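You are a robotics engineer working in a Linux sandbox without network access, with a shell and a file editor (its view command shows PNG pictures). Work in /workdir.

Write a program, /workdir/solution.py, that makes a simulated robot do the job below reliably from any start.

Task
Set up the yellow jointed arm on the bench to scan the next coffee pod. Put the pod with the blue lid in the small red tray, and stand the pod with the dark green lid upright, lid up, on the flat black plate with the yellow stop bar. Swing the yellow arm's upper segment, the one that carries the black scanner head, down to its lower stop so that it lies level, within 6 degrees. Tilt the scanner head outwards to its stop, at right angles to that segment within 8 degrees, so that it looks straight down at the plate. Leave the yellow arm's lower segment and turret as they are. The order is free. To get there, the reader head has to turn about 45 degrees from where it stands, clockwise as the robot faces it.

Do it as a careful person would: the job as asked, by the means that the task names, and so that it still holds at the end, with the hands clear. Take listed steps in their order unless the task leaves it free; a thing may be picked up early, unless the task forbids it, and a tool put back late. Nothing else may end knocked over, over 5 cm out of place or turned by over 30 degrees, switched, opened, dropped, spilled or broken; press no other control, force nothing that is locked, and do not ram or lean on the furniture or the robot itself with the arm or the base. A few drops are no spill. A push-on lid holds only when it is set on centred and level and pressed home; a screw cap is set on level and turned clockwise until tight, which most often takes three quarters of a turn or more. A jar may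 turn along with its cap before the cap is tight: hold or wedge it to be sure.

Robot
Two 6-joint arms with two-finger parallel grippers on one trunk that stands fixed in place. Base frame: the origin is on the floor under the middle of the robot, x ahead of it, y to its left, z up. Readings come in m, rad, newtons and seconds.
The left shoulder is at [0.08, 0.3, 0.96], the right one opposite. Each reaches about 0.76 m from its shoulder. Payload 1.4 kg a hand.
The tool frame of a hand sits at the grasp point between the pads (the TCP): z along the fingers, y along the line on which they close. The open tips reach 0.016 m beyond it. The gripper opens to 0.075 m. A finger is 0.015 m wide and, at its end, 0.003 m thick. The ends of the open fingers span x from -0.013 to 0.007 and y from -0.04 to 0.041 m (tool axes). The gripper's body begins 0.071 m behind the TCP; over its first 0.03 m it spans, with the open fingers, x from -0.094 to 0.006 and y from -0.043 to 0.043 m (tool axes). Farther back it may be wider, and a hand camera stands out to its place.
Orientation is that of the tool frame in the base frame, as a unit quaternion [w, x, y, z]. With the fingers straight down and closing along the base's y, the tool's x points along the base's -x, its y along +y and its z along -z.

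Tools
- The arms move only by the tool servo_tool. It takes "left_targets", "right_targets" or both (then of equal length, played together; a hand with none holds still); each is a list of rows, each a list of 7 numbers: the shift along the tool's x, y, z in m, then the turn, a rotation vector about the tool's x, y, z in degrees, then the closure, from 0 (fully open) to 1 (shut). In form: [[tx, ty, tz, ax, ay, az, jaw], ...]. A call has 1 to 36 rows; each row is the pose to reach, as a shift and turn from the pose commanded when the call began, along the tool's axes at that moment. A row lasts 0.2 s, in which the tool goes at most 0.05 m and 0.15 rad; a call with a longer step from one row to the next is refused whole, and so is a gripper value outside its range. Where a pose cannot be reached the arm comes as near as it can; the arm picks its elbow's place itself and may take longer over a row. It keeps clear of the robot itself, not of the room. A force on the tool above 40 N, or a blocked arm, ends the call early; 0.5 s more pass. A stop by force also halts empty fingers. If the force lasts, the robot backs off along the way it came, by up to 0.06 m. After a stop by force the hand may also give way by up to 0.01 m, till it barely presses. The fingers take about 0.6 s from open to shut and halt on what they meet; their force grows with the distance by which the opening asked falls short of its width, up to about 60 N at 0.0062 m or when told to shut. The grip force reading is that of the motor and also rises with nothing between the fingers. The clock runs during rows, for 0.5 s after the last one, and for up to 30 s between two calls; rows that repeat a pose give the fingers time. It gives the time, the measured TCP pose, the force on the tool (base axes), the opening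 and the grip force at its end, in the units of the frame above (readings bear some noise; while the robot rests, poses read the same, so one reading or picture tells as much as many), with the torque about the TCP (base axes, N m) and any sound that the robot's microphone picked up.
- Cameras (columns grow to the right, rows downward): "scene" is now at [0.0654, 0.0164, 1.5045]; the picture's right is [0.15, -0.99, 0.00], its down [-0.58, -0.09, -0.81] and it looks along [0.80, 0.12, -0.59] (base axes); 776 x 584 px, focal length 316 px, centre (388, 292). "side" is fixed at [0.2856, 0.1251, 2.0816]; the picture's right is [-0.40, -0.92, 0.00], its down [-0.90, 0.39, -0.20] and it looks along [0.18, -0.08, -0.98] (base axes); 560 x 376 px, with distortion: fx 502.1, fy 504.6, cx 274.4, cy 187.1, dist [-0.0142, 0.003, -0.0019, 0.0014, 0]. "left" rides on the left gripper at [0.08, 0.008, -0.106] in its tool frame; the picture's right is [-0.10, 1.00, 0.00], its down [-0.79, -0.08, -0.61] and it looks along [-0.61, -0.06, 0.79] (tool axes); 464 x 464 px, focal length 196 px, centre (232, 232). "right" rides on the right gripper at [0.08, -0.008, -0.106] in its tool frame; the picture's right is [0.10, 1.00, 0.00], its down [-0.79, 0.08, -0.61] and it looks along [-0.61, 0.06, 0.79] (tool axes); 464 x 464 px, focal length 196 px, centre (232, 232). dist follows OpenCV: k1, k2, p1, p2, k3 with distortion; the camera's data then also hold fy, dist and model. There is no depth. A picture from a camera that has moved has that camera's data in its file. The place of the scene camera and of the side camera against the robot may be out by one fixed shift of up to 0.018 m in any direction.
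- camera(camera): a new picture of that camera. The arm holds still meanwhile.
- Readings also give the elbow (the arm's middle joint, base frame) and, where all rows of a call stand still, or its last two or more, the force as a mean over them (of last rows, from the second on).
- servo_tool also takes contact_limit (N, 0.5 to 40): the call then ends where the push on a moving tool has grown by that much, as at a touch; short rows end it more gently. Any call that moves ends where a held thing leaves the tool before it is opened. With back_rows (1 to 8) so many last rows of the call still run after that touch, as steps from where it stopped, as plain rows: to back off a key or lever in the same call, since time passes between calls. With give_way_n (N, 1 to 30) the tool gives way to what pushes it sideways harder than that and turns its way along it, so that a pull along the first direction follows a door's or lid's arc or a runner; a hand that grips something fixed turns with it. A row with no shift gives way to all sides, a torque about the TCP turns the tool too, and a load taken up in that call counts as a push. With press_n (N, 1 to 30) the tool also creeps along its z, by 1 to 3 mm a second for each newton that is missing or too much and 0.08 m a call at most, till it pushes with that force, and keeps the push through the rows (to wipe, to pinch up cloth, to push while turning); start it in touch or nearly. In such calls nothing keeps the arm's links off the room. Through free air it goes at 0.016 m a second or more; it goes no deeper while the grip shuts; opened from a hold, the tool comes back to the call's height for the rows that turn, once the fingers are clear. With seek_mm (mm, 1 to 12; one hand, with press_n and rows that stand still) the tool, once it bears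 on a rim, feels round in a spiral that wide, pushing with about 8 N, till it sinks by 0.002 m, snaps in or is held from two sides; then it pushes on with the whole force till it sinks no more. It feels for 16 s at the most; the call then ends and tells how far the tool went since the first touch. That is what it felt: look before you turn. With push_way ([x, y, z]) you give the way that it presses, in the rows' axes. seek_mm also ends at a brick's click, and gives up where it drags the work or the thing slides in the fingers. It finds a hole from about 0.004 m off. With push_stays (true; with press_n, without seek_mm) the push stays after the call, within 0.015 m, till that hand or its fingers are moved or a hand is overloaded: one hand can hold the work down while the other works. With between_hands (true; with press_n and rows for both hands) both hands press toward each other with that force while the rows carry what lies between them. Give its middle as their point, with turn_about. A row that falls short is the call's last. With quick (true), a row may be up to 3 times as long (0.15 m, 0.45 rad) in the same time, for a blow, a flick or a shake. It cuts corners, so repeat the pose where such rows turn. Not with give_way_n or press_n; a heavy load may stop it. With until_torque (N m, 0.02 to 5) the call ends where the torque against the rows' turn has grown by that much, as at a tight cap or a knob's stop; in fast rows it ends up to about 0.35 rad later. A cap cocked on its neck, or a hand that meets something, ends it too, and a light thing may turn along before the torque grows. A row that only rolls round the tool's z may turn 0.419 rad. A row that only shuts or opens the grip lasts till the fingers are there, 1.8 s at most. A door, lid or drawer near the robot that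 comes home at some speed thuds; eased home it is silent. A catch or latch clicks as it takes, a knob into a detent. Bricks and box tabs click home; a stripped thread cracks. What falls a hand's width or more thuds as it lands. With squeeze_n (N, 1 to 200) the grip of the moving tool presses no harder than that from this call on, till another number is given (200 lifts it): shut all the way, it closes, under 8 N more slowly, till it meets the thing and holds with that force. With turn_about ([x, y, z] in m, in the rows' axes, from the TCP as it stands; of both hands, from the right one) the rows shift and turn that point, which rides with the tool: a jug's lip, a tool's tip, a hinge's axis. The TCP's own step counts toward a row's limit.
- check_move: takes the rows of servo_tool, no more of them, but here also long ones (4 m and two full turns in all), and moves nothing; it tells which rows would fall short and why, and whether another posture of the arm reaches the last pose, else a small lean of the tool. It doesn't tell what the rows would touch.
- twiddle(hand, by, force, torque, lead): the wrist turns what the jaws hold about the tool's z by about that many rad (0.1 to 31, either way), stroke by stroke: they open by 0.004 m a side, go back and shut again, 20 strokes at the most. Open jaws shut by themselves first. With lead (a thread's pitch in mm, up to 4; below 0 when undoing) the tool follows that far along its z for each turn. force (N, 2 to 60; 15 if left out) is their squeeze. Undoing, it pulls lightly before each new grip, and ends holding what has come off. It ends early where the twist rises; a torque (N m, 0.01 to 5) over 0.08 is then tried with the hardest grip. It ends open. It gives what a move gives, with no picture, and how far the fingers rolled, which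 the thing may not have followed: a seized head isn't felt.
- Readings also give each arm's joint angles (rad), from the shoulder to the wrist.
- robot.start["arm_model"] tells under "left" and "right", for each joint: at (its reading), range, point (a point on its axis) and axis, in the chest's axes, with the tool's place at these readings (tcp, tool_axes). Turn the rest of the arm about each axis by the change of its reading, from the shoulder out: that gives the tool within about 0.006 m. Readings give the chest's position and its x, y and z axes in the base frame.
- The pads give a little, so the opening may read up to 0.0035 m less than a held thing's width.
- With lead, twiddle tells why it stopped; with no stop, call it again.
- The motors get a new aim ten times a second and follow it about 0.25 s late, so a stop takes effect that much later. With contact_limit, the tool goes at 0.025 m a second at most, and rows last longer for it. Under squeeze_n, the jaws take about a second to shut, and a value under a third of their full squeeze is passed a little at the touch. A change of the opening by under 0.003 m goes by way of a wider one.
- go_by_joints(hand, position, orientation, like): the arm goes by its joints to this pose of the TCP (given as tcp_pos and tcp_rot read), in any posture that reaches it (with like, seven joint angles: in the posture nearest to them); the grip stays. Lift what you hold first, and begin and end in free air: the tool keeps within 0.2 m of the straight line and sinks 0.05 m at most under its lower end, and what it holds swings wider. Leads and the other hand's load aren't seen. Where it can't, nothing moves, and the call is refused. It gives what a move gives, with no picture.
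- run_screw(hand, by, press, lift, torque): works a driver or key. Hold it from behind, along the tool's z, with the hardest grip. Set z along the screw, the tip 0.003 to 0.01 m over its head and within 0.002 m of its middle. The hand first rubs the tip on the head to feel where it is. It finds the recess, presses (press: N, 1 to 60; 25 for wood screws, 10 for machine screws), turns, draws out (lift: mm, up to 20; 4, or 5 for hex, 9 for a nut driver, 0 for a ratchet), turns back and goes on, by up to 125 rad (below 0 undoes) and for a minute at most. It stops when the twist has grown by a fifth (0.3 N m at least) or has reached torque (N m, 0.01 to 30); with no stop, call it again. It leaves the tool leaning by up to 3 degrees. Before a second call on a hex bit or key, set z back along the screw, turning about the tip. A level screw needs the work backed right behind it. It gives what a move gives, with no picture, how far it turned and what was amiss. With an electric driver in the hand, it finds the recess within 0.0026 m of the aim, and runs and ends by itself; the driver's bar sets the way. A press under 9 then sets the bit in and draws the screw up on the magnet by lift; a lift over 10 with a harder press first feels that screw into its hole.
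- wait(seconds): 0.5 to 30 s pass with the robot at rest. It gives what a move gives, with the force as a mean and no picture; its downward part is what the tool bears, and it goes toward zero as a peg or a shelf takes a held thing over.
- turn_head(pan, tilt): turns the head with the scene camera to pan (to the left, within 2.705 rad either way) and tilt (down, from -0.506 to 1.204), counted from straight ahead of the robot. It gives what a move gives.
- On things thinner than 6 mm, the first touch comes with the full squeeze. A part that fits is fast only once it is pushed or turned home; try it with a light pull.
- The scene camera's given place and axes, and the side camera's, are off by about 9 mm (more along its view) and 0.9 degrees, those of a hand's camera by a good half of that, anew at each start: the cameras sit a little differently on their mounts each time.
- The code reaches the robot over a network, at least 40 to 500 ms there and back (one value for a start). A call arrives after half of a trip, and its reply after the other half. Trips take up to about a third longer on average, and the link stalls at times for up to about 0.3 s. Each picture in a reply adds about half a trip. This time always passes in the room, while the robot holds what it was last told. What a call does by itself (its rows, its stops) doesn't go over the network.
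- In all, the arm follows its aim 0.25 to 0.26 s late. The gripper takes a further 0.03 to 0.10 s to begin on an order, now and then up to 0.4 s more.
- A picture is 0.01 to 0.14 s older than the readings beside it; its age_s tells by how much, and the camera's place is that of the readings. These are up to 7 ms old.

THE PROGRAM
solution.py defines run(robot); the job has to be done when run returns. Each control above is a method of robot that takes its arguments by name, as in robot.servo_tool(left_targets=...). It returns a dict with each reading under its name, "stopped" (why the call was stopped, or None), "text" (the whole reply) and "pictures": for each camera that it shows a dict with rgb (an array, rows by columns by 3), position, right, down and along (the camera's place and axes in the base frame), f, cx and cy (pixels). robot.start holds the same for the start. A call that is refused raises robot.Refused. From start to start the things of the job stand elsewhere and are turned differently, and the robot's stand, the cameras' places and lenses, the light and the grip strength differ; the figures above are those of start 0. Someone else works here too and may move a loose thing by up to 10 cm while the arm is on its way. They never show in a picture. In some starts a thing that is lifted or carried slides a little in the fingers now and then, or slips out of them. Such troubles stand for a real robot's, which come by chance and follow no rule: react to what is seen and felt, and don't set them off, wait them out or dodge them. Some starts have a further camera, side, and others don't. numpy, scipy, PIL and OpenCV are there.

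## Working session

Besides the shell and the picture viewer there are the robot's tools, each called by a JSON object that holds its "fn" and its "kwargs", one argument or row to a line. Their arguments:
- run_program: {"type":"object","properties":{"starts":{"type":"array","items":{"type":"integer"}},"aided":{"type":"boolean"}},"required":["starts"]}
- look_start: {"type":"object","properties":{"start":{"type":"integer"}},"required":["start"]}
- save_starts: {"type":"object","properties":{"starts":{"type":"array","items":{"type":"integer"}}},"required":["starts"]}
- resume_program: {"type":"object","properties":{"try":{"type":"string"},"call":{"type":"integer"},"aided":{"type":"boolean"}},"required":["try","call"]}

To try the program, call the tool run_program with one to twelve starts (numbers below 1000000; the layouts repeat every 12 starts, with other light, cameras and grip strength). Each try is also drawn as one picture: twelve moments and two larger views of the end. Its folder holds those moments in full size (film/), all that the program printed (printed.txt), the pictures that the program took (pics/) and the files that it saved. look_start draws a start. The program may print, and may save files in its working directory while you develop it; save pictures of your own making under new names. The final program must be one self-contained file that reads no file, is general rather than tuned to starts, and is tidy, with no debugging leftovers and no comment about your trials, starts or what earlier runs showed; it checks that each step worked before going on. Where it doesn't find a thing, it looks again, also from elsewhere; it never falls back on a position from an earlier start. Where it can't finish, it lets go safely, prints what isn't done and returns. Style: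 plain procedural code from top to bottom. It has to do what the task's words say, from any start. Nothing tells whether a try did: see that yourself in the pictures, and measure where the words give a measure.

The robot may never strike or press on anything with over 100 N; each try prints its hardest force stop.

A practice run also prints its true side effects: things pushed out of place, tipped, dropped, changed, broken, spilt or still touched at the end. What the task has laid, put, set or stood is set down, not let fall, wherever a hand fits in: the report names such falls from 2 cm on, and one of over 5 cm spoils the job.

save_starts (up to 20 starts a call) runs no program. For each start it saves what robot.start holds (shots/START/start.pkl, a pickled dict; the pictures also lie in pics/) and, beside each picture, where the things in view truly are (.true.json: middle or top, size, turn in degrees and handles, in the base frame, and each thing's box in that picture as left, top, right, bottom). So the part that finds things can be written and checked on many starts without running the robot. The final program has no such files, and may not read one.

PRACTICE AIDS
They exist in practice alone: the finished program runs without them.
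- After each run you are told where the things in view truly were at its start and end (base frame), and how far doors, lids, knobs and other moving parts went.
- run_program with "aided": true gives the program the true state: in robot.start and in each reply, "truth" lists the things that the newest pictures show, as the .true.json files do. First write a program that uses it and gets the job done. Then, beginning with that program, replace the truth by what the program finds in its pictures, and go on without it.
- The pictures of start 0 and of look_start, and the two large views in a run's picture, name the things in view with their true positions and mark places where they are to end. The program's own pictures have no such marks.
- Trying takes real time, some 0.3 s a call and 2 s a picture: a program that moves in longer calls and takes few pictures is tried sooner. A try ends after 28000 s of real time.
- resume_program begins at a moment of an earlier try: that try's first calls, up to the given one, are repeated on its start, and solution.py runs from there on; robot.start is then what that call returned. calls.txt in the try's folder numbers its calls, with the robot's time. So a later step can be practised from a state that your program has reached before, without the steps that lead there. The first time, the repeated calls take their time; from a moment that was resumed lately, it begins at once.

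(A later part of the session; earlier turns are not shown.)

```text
truly, at the start (base frame, m): rejected decaf pod middle [0.476, 0.144, 0.825], turned -93.0 degrees; reject tray top [0.52, 0.25, 0.803], turned 90.0 degrees; coffee pod middle [0.525, -0.072, 0.822], turned -50.0 degrees; reading nest top [0.512, 0.115, 0.803], turned 90.0 degrees; yellow arm upper segment middle [0.506, -0.07, 1.224], turned to 30.0 degrees (shut 0.0, open 60.0); reader head middle [0.509, 0.074, 1.282], turned to 45.0 degrees (shut 0.0, open 45.0); leak tester lid middle [0.495, 0.4, 0.896], turned to -0.0 degrees (shut 0.0, open 105.0); reject tray middle [0.52, 0.25, 0.825], turned 90.0 degrees; yellow arm turret middle [0.503, -0.18, 0.912], turned to -0.0 degrees (shut 0.0, open -70.0); leak tester catch middle [0.571, 0.4, 0.879], turned to 0.0 degrees (shut 0.0, open 90.0); read button middle [0.601, -0.22, 0.84], slid to -0.0 (shut 0.0, open 0.004); yellow arm lower segment middle [0.51, -0.158, 1.053], turned to -0.0 degrees (shut 0.0, open -20.0); leak test button middle [0.613, 0.45, 0.866], slid to -0.0 (shut 0.0, open 0.004); rear case flap middle [0.443, -0.528, 1.026], turned to 104.0 degrees (shut 0.0, open 150.0); right case flap middle [0.63, -0.403, 1.032], turned to 98.0 degrees (shut 0.0, open 150.0); shipping case middle [0.63, -0.528, 0.886], turned 90.0 degrees
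truly, at the end (base frame, m): rejected decaf pod middle [0.522, 0.247, 0.826], turned -83.0 degrees; reject tray top [0.52, 0.25, 0.803], turned 90.0 degrees; coffee pod middle [0.51, 0.114, 0.825], turned -6.0 degrees; reading nest top [0.512, 0.115, 0.803], turned 90.0 degrees; yellow arm upper segment middle [0.507, -0.058, 1.187], turned to 1.6 degrees (shut 0.0, open 60.0); reader head middle [0.51, 0.119, 1.161], turned to -3.4 degrees (shut 0.0, open 45.0); leak tester lid middle [0.495, 0.4, 0.896], turned to -0.0 degrees (shut 0.0, open 105.0); rear case flap middle [0.443, -0.528, 1.026], turned to 104.0 degrees (shut 0.0, open 150.0); yellow arm turret middle [0.503, -0.18, 0.912], turned to -0.2 degrees (shut 0.0, open -70.0); yellow arm lower segment middle [0.51, -0.157, 1.053], turned to 0.4 degrees (shut 0.0, open -20.0); reject tray middle [0.52, 0.25, 0.825], turned 90.0 degrees; leak tester catch middle [0.571, 0.4, 0.879], turned to 0.0 degrees (shut 0.0, open 90.0); right case flap middle [0.63, -0.403, 1.032], turned to 98.0 degrees (shut 0.0, open 150.0); read button middle [0.601, -0.22, 0.84], slid to -0.0 (shut 0.0, open 0.004); leak test button middle [0.613, 0.45, 0.866], slid to -0.0 (shut 0.0, open 0.004); check scale middle [0.522, 0.605, 0.809], turned 90.0 degrees
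truly, parts that move: yellow arm upper segment turns from 0 (shut) to 60 (open) degrees: 30 at the start, -0 to 30 on the way, 1.6 at the end; reader head turns from 0 (shut) to 45 (open) degrees: 45 at the start, -3.4 to 45 on the way, -3.4 at the end; leak tester lid turns from 0 (shut) to 105 (open) degrees: -0 at the start, -0 to -0 on the way, -0 at the end; yellow arm turret turns from 0 (shut) to -70 (open) degrees: -0 at the start, -0.4 to -0 on the way, -0.2 at the end; leak tester catch turns from 0 (shut) to 90 (open) degrees: 0 at the start, 0 to 0 on the way, 0 at the end; read button slides from 0 (shut) to 4 (open) mm: -0 at the start, -0 to -0 on the way, -0 at the end; yellow arm lower segment turns from 0 (shut) to -20 (open) degrees: -0 at the start, -0 to 0.4 on the way, 0.4 at the end; leak test button slides from 0 (shut) to 4 (open) mm: -0 at the start, -0 to -0 on the way, -0 at the end
Done.

start 151: the program ran to its end; ended at 228 s after 198 calls; force stops 0; side effects: none; picture: runs/026_start151/film.png
truly, at the start (base frame, m): rejected decaf pod middle [0.538, 0.025, 0.825], turned 4.0 degrees; reject tray top [0.608, 0.125, 0.805], turned -92.0 degrees; coffee pod middle [0.624, -0.09, 0.822], turned -83.0 degrees; reading nest top [0.612, 0.015, 0.803], turned 90.0 degrees; yellow arm upper segment middle [0.606, -0.17, 1.224], turned to 30.0 degrees (shut 0.0, open 60.0); reader head middle [0.609, -0.026, 1.282], turned to 45.0 degrees (shut 0.0, open 45.0); leak tester lid middle [0.595, 0.3, 0.896], turned to -0.0 degrees (shut 0.0, open 105.0); yellow arm turret middle [0.603, -0.28, 0.912], turned to -0.0 degrees (shut 0.0, open -70.0); leak tester catch middle [0.671, 0.3, 0.879], turned to 0.0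 degrees (shut 0.0, open 90.0); yellow arm lower segment middle [0.61, -0.258, 1.053], turned to -0.0 degrees (shut 0.0, open -20.0); reject tray middle [0.608, 0.126, 0.827], turned -92.0 degrees; check scale middle [0.622, 0.505, 0.809], turned 90.0 degrees; leak test button middle [0.713, 0.35, 0.866], slid to -0.0 (shut 0.0, open 0.004); stacker clamp knob middle [0.321, 0.595, 1.067], turned to 0.0 degrees (shut 0.0, open 120.0); rear case flap middle [0.543, -0.628, 1.026], turned to 104.0 degrees (shut 0.0, open 150.0); right case flap middle [0.73, -0.503, 1.032], turned to 98.0 degrees (shut 0.0, open 150.0)
truly, at the end (base frame, m): rejected decaf pod middle [0.582, 0.124, 0.828], turned 13.0 degrees; reject tray top [0.607, 0.125, 0.805], turned -92.0 degrees; coffee pod middle [0.611, 0.014, 0.825], turned -83.0 degrees; reading nest top [0.612, 0.015, 0.803], turned 90.0 degrees; yellow arm upper segment middle [0.607, -0.157, 1.185], turned to 0.3 degrees (shut 0.0, open 60.0); reader head middle [0.61, 0.018, 1.154], turned to -0.1 degrees (shut 0.0, open 45.0); leak tester lid middle [0.595, 0.3, 0.896], turned to -0.0 degrees (shut 0.0, open 105.0); yellow arm turret middle [0.603, -0.28, 0.912], turned to -0.2 degrees (shut 0.0, open -70.0); yellow arm lower segment middle [0.61, -0.257, 1.053], turned to 0.6 degrees (shut 0.0, open -20.0); rear case flap middle [0.543, -0.628, 1.026], turned to 104.0 degrees (shut 0.0, open 150.0); leak tester catch middle [0.671, 0.3, 0.879], turned to 0.0 degrees (shut 0.0, open 90.0); reject tray middle [0.607, 0.126, 0.827], turned -92.0 degrees; check scale middle [0.622, 0.505, 0.809], turned 90.0 degrees
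truly, parts that move: yellow arm upper segment turns from 0 (shut) to 60 (open) degrees: 30 at the start, -0 to 30 on the way, 0.3 at the end; reader head turns from 0 (shut) to 45 (open) degrees: 45 at the start, -0.1 to 45 on the way, -0.1 at the end; leak tester lid turns from 0 (shut) to 105 (open) degrees: -0 at the start, -0 to -0 on the way, -0 at the end; yellow arm turret turns from 0 (shut) to -70 (open) degrees: -0 at the start, -0.2 to -0 on the way, -0.2 at the end; leak tester catch turns from 0 (shut) to 90 (open) degrees: 0 at the start, 0 to 0 on the way, 0 at the end; yellow arm lower segment turns from 0 (shut) to -20 (open) degrees: -0 at the start, -0 to 0.6 on the way, 0.6 at the end; leak test button slides from 0 (shut) to 4 (open) mm: -0 at the start, -0 to -0 on the way, -0 at the end; stacker clamp knob turns from 0 (shut) to 120 (open) degrees: 0 at the start, 0 to 0 on the way, 0 at the end
Done.

start 152: the program ran to its end; ended at 178 s after 182 calls; force stops 0; side effects: none; picture: runs/026_start152/film.png
truly, at the start (base frame, m): rejected decaf pod middle [0.55, 0.036, 0.825], turned 76.0 degrees; reject tray top [0.603, 0.19, 0.805], turned 97.0 degrees; coffee pod middle [0.507, -0.057, 0.822], turned 111.0 degrees; reading nest top [0.562, 0.065, 0.803], turned 90.0 degrees; yellow arm upper segment middle [0.556, -0.12, 1.224], turned to 30.0 degrees (shut 0.0, open 60.0); reader head middle [0.559, 0.024, 1.282], turned to 45.0 degrees (shut 0.0, open 45.0); leak tester lid middle [0.545, 0.35, 0.896], turned to -0.0 degrees (shut 0.0, open 105.0); yellow arm turret middle [0.553, -0.23, 0.912], turned to -0.0 degrees (shut 0.0, open -70.0); leak tester catch middle [0.621, 0.35, 0.879], turned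 to 0.0 degrees (shut 0.0, open 90.0); reject tray middle [0.603, 0.191, 0.827], turned 97.0 degrees; yellow arm lower segment middle [0.56, -0.208, 1.053], turned to -0.0 degrees (shut 0.0, open -20.0); read button middle [0.651, -0.27, 0.84], slid to -0.0 (shut 0.0, open 0.004); leak test button middle [0.663, 0.4, 0.866], slid to -0.0 (shut 0.0, open 0.004); check scale middle [0.572, 0.555, 0.809], turned 90.0 degrees; rear case flap middle [0.493, -0.578, 1.026], turned to 104.0 degrees (shut 0.0, open 150.0); right case flap middle [0.68, -0.453, 1.032], turned to 98.0 degrees (shut 0.0, open 150.0)
truly, at the end (base frame, m): rejected decaf pod middle [0.582, 0.187, 0.828], turned 75.0 degrees; reject tray top [0.603, 0.19, 0.805], turned 97.0 degrees; coffee pod middle [0.539, 0.049, 0.825], turned 108.0 degrees; reading nest top [0.562, 0.065, 0.803], turned 90.0 degrees; yellow arm upper segment middle [0.557, -0.108, 1.186], turned to 0.3 degrees (shut 0.0, open 60.0); reader head middle [0.561, 0.068, 1.155], turned to -2.1 degrees (shut 0.0, open 45.0); leak tester lid middle [0.545, 0.35, 0.896], turned to -0.0 degrees (shut 0.0, open 105.0); yellow arm turret middle [0.553, -0.23, 0.912], turned to -0.4 degrees (shut 0.0, open -70.0); yellow arm lower segment middle [0.56, -0.207, 1.053], turned to 0.4 degrees (shut 0.0, open -20.0); rear case flap middle [0.493, -0.578, 1.026], turned to 104.0 degrees (shut 0.0, open 150.0); leak tester catch middle [0.621, 0.35, 0.879], turned to 0.0 degrees (shut 0.0, open 90.0); reject tray middle [0.603, 0.191, 0.827], turned 97.0 degrees; read button middle [0.651, -0.27, 0.84], slid to -0.0 (shut 0.0, open 0.004); check scale middle [0.572, 0.555, 0.809], turned 90.0 degrees; leak test button middle [0.663, 0.4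, 0.866], slid to -0.0 (shut 0.0, open 0.004); right case flap middle [0.68, -0.453, 1.032], turned to 98.0 degrees (shut 0.0, open 150.0)
truly, parts that move: yellow arm upper segment turns from 0 (shut) to 60 (open) degrees: 30 at the start, 0 to 30 on the way, 0.3 at the end; reader head turns from 0 (shut) to 45 (open) degrees: 45 at the start, -2.1 to 45 on the way, -2.1 at the end; leak tester lid turns from 0 (shut) to 105 (open) degrees: -0 at the start, -0 to -0 on the way, -0 at the end; yellow arm turret turns from 0 (shut) to -70 (open) degrees: -0 at the start, -0.5 to -0 on the way, -0.4 at the end; leak tester catch turns from 0 (shut) to 90 (open) degrees: 0 at the start, 0 to 0 on the way, 0 at the end; yellow arm lower segment turns from 0 (shut) to -20 (open) degrees: -0 at the start, -0 to 0.4 on the way, 0.4 at the end; read button slides from 0 (shut) to 4 (open) mm: -0 at the start, -0 to -0 on the way, -0 at the end; leak test button slides from 0 (shut) to 4 (open) mm: -0 at the start, -0 to -0 on the way, -0 at the end
Done.

start 153: the program ran to its end; ended at 207 s after 187 calls; force stops 0; side effects: none; picture: runs/026_start153/film.png
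truly, at the start (base frame, m): rejected decaf pod middle [0.52, 0.175, 0.825], turned -92.0 degrees; reject tray top [0.52, 0.3, 0.803], turned 90.0 degrees; coffee pod middle [0.516, 0.012, 0.822], turned 37.0 degrees; reading nest top [0.512, 0.165, 0.803], turned 90.0 degrees; yellow arm upper segment middle [0.506, -0.02, 1.224], turned to 30.0 degrees (shut 0.0, open 60.0); reader head middle [0.509, 0.124, 1.282], turned to 45.0 degrees (shut 0.0, open 45.0); reject tray middle [0.52, 0.3, 0.825], turned 90.0 degrees; leak tester lid middle [0.495, 0.45, 0.896], turned to -0.0 degrees (shut 0.0, open 105.0); leak tester catch middle [0.571, 0.45, 0.879], turned to 0.0 degrees (shut 0.0, open 90.0); yellow arm turret middle [0.503, -0.13, 0.912], turned to -0.0 degrees (shut 0.0, open -70.0); rear case flap middle [0.443, -0.478, 1.026], turned to 104.0 degrees (shut 0.0, open 150.0); leak test button middle [0.613, 0.5, 0.866], slid to -0.0 (shut 0.0, open 0.004); read button middle [0.601, -0.17, 0.84], slid to -0.0 (shut 0.0, open 0.004); yellow arm lower segment middle [0.51, -0.108, 1.053], turned to -0.0 degrees (shut 0.0, open -20.0); right case flap middle [0.63, -0.353, 1.032], turned to 98.0 degrees (shut 0.0, open 150.0); shipping case middle [0.63, -0.478, 0.886], turned 90.0 degrees
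truly, at the end (base frame, m): rejected decaf pod middle [0.513, 0.305, 0.826], turned -14.0 degrees; reject tray top [0.52, 0.3, 0.803], turned 90.0 degrees; coffee pod middle [0.509, 0.166, 0.825], turned 37.0 degrees; reading nest top [0.512, 0.165, 0.803], turned 90.0 degrees; yellow arm upper segment middle [0.507, -0.007, 1.186], turned to 0.4 degrees (shut 0.0, open 60.0); reader head middle [0.511, 0.167, 1.155], turned to -0.1 degrees (shut 0.0, open 45.0); rear case flap middle [0.443, -0.478, 1.026], turned to 104.0 degrees (shut 0.0, open 150.0); leak tester lid middle [0.495, 0.45, 0.896], turned to -0.0 degrees (shut 0.0, open 105.0); reject tray middle [0.52, 0.3, 0.825], turned 90.0 degrees; yellow arm turret middle [0.503, -0.13, 0.912], turned to -0.5 degrees (shut 0.0, open -70.0); yellow arm lower segment middle [0.51, -0.107, 1.053], turned to 0.5 degrees (shut 0.0, open -20.0); leak tester catch middle [0.571, 0.45, 0.879], turned to 0.0 degrees (shut 0.0, open 90.0); right case flap middle [0.63, -0.353, 1.032], turned to 98.0 degrees (shut 0.0, open 150.0); read button middle [0.601, -0.17, 0.84], slid to -0.0 (shut 0.0, open 0.004); leak test button middle [0.613, 0.5, 0.866], slid to -0.0 (shut 0.0, open 0.004); shipping case middle [0.63, -0.478, 0.886], turned 90.0 degrees
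truly, parts that move: yellow arm upper segment turns from 0 (shut) to 60 (open) degrees: 30 at the start, -0 to 30 on the way, 0.4 at the end; reader head turns from 0 (shut) to 45 (open) degrees: 45 at the start, -0.1 to 45 on the way, -0.1 at the end; leak tester lid turns from 0 (shut) to 105 (open) degrees: -0 at the start, -0 to -0 on the way, -0 at the end; leak tester catch turns from 0 (shut) to 90 (open) degrees: 0 at the start, 0 to 0 on the way, 0 at the end; yellow arm turret turns from 0 (shut) to -70 (open) degrees: -0 at the start, -0.6 to -0 on the way, -0.5 at the end; rear case flap turns from 0 (shut) to 150 (open) degrees: 104 at the start, 104 to 104 on the way, 104 at the end; leak test button slides from 0 (shut) to 4 (open) mm: -0 at the start, -0 to -0 on the way, -0 at the end; read button slides from 0 (shut) to 4 (open) mm: -0 at the start, -0 to -0 on the way, -0 at the end
Done.

start 154: the program ran to its end; ended at 192 s after 202 calls; force stops 0; side effects: none; picture: runs/026_start154/film.png
truly, at the start (base frame, m): rejected decaf pod middle [0.584, 0.142, 0.825], turned 144.0 degrees; reject tray top [0.57, 0.25, 0.803], turned 90.0 degrees; coffee pod middle [0.595, -0.081, 0.822], turned -66.0 degrees; reading nest top [0.562, 0.115, 0.803], turned 90.0 degrees; yellow arm upper segment middle [0.556, -0.07, 1.224], turned to 30.0 degrees (shut 0.0, open 60.0); reader head middle [0.559, 0.074, 1.282], turned to 45.0 degrees (shut 0.0, open 45.0); leak tester lid middle [0.545, 0.4, 0.896], turned to -0.0 degrees (shut 0.0, open 105.0); reject tray middle [0.57, 0.25, 0.825], turned 90.0 degrees; yellow arm turret middle [0.553, -0.18, 0.912], turned to -0.0 degrees (shut 0.0, open -70.0); leak tester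 catch middle [0.621, 0.4, 0.879], turned to 0.0 degrees (shut 0.0, open 90.0); read button middle [0.651, -0.22, 0.84], slid to -0.0 (shut 0.0, open 0.004); yellow arm lower segment middle [0.56, -0.158, 1.053], turned to -0.0 degrees (shut 0.0, open -20.0); rear case flap middle [0.493, -0.528, 1.026], turned to 104.0 degrees (shut 0.0, open 150.0); leak test button middle [0.663, 0.45, 0.866], slid to -0.0 (shut 0.0, open 0.004); right case flap middle [0.68, -0.403, 1.032], turned to 98.0 degrees (shut 0.0, open 150.0); check scale middle [0.572, 0.605, 0.809], turned 90.0 degrees
truly, at the end (base frame, m): rejected decaf pod middle [0.565, 0.25, 0.826], turned -99.0 degrees; reject tray top [0.57, 0.25, 0.803], turned 90.0 degrees; coffee pod middle [0.56, 0.114, 0.825], turned -14.0 degrees; reading nest top [0.562, 0.115, 0.803], turned 90.0 degrees; yellow arm upper segment middle [0.556, -0.058, 1.186], turned to 0.3 degrees (shut 0.0, open 60.0); reader head middle [0.559, 0.117, 1.155], turned to -0.2 degrees (shut 0.0, open 45.0); rear case flap middle [0.493, -0.528, 1.026], turned to 104.0 degrees (shut 0.0, open 150.0); leak tester lid middle [0.545, 0.4, 0.896], turned to -0.0 degrees (shut 0.0, open 105.0); yellow arm turret middle [0.553, -0.18, 0.912], turned to -0.1 degrees (shut 0.0, open -70.0); reject tray middle [0.57, 0.25, 0.825], turned 90.0 degrees; yellow arm lower segment middle [0.56, -0.157, 1.053], turned to 0.4 degrees (shut 0.0, open -20.0); leak tester catch middle [0.621, 0.4, 0.879], turned to 0.0 degrees (shut 0.0, open 90.0); right case flap middle [0.68, -0.403, 1.032], turned to 98.0 degrees (shut 0.0, open 150.0); leak test button middle [0.663, 0.45, 0.866], slid to -0.0 (shut 0.0, open 0.004); read button middle [0.651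, -0.22, 0.84], slid to -0.0 (shut 0.0, open 0.004); check scale middle [0.572, 0.605, 0.809], turned 90.0 degrees
truly, parts that move: yellow arm upper segment turns from 0 (shut) to 60 (open) degrees: 30 at the start, -0 to 30 on the way, 0.3 at the end; reader head turns from 0 (shut) to 45 (open) degrees: 45 at the start, -0.2 to 45 on the way, -0.2 at the end; leak tester lid turns from 0 (shut) to 105 (open) degrees: -0 at the start, -0 to -0 on the way, -0 at the end; yellow arm turret turns from 0 (shut) to -70 (open) degrees: -0 at the start, -0.1 to -0 on the way, -0.1 at the end; leak tester catch turns from 0 (shut) to 90 (open) degrees: 0 at the start, 0 to 0 on the way, 0 at the end; read button slides from 0 (shut) to 4 (open) mm: -0 at the start, -0 to -0 on the way, -0 at the end; yellow arm lower segment turns from 0 (shut) to -20 (open) degrees: -0 at the start, -0 to 0.4 on the way, 0.4 at the end; rear case flap turns from 0 (shut) to 150 (open) degrees: 104 at the start, 104 to 104 on the way, 104 at the end
Done.

start 155: the program ran to its end; ended at 192 s after 176 calls; force stops 0; side effects: none; picture: runs/026_start155/film.png
truly, at the start (base frame, m): rejected decaf pod middle [0.475, 0.143, 0.825], turned -42.0 degrees; reject tray top [0.496, 0.282, 0.805], turned 92.0 degrees; coffee pod middle [0.533, 0.054, 0.822], turned 37.0 degrees; reading nest top [0.462, 0.165, 0.803], turned 90.0 degrees; yellow arm upper segment middle [0.456, -0.02, 1.224], turned to 30.0 degrees (shut 0.0, open 60.0); reader head middle [0.459, 0.124, 1.282], turned to 45.0 degrees (shut 0.0, open 45.0); reject tray middle [0.496, 0.283, 0.827], turned 92.0 degrees; leak tester lid middle [0.445, 0.45, 0.896], turned to -0.0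 degrees (shut 0.0, open 105.0); leak tester catch middle [0.521, 0.45, 0.879], turned to 0.0 degrees (shut 0.0, open 90.0); yellow arm turret middle [0.453, -0.13, 0.912], turned to -0.0 degrees (shut 0.0, open -70.0); rear case flap middle [0.393, -0.478, 1.026], turned to 104.0 degrees (shut 0.0, open 150.0); leak test button middle [0.563, 0.5, 0.866], slid to -0.0 (shut 0.0, open 0.004); read button middle [0.551, -0.17, 0.84], slid to -0.0 (shut 0.0, open 0.004); yellow arm lower segment middle [0.46, -0.108, 1.053], turned to -0.0 degrees (shut 0.0, open -20.0); right case flap middle [0.58, -0.353, 1.032], turned to 98.0 degrees (shut 0.0, open 150.0); shipping case middle [0.58, -0.478, 0.886], turned 90.0 degrees
truly, at the end (base frame, m): rejected decaf pod middle [0.495, 0.283, 0.828], turned 55.0 degrees; reject tray top [0.496, 0.282, 0.805], turned 92.0 degrees; coffee pod middle [0.441, 0.151, 0.825], turned 37.0 degrees; reading nest top [0.462, 0.165, 0.803], turned 90.0 degrees; yellow arm upper segment middle [0.456, -0.008, 1.186], turned to 0.3 degrees (shut 0.0, open 60.0); reader head middle [0.459, 0.168, 1.155], turned to -1.1 degrees (shut 0.0, open 45.0); rear case flap middle [0.393, -0.478, 1.026], turned to 104.0 degrees (shut 0.0, open 150.0); leak tester lid middle [0.445, 0.45, 0.896], turned to -0.0 degrees (shut 0.0, open 105.0); yellow arm turret middle [0.453, -0.13, 0.912], turned to -0.0 degrees (shut 0.0, open -70.0); reject tray middle [0.496, 0.283, 0.827], turned 92.0 degrees; leak tester catch middle [0.521, 0.45, 0.879], turned to 0.0 degrees (shut 0.0, open 90.0); yellow arm lower segment middle [0.46, -0.107, 1.053], turned to 0.4 degrees (shut 0.0, open -20.0); right case flap middle [0.58, -0.353, 1.032], turned to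 98.0 degrees (shut 0.0, open 150.0); read button middle [0.551, -0.17, 0.84], slid to -0.0 (shut 0.0, open 0.004); leak test button middle [0.563, 0.5, 0.866], slid to -0.0 (shut 0.0, open 0.004); shipping case middle [0.58, -0.478, 0.886], turned 90.0 degrees
truly, parts that move: yellow arm upper segment turns from 0 (shut) to 60 (open) degrees: 30 at the start, -0 to 30 on the way, 0.3 at the end; reader head turns from 0 (shut) to 45 (open) degrees: 45 at the start, -1.1 to 45 on the way, -1.1 at the end; leak tester lid turns from 0 (shut) to 105 (open) degrees: -0 at the start, -0 to -0 on the way, -0 at the end; leak tester catch turns from 0 (shut) to 90 (open) degrees: 0 at the start, 0 to 0 on the way, 0 at the end; yellow arm turret turns from 0 (shut) to -70 (open) degrees: -0 at the start, -0.1 to -0 on the way, -0 at the end; rear case flap turns from 0 (shut) to 150 (open) degrees: 104 at the start, 104 to 104 on the way, 104 at the end; leak test button slides from 0 (shut) to 4 (open) mm: -0 at the start, -0 to -0 on the way, -0 at the end; read button slides from 0 (shut) to 4 (open) mm: -0 at the start, -0 to -0 on the way, -0 at the end
Done.
```

```bash
cd /workdir && md5sum solution.py solution_final2.py && wc -l solution.py && ls runs | tail -15 && ls runs/026_start149
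```

```text
54cc6407ad3da307cb0e2853db6298b7  solution.py
54cc6407ad3da307cb0e2853db6298b7  solution_final2.py
1299 solution.py
023_start139
024_start134
025_start134
026_start144
026_start145
026_start146
026_start147
026_start148
026_start149
026_start150
026_start151
026_start152
026_start153
026_start154
026_start155
calls.txt
film
film.png
pics
printed.txt
solution.py
```

View /workdir/runs/026_start149/film.png

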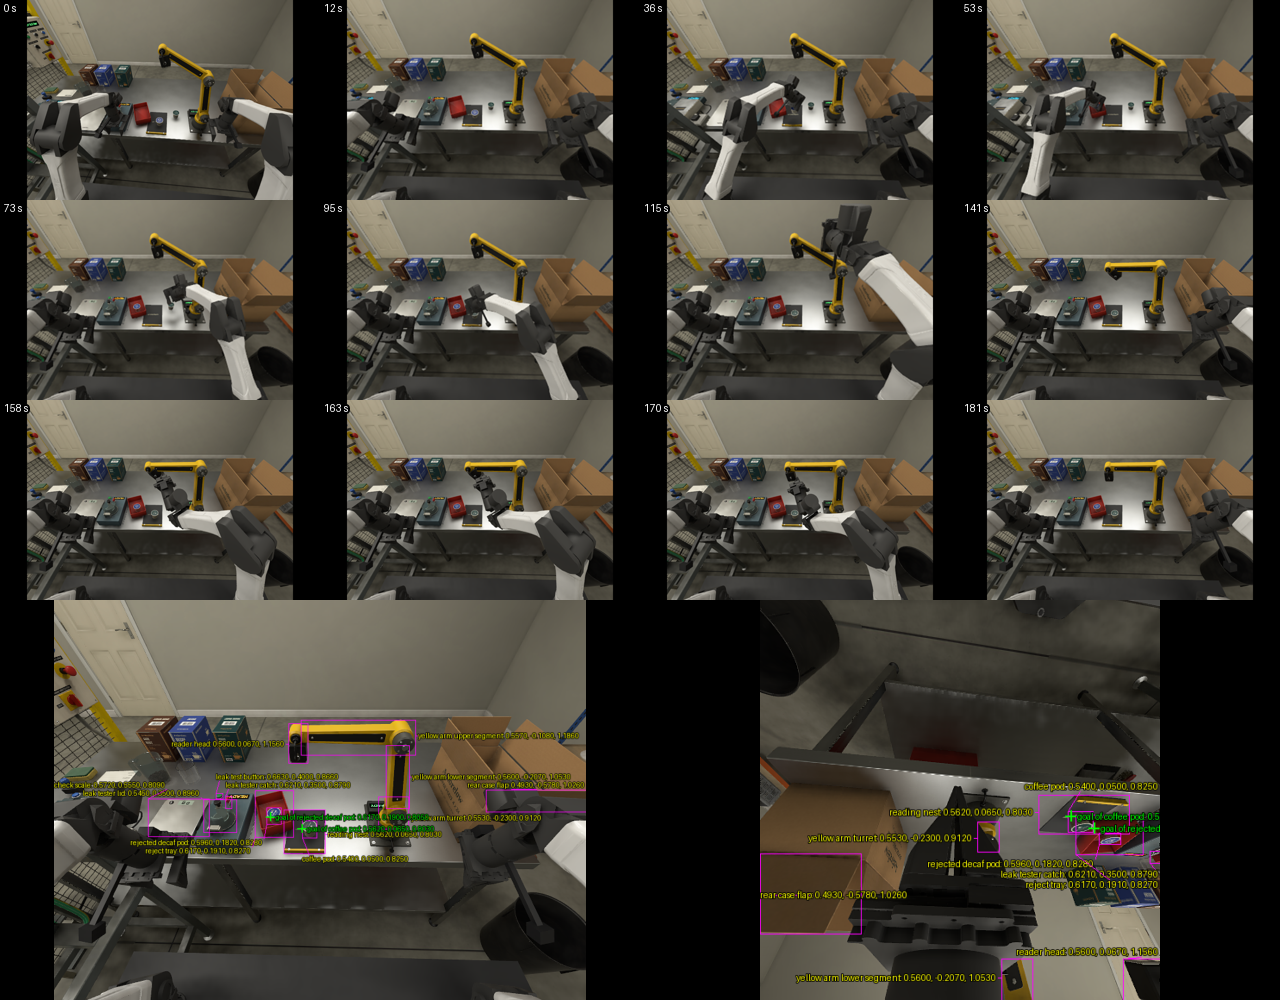

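```bash
cd /workdir && for d in runs/026_start*; do echo "== $d $(md5sum < $d/solution.py | cut -c1-8)"; cat $d/printed.txt | tail -5; done; grep -nE "open\(|imwrite|pickle|truth|\.save\(" solution.py; python3 -m py_compile solution.py && echo compiles
```

```text
== runs/026_start144 54cc6407
Done.
== runs/026_start145 54cc6407
Done.
== runs/026_start146 54cc6407
Done.
== runs/026_start147 54cc6407
Done.
== runs/026_start148 54cc6407
Done.
== runs/026_start149 54cc6407
Done.
== runs/026_start150 54cc6407
Done.
== runs/026_start151 54cc6407
Done.
== runs/026_start152 54cc6407
Done.
== runs/026_start153 54cc6407
Done.
== runs/026_start154 54cc6407
Done.
== runs/026_start155 54cc6407
Done.
compiles
```

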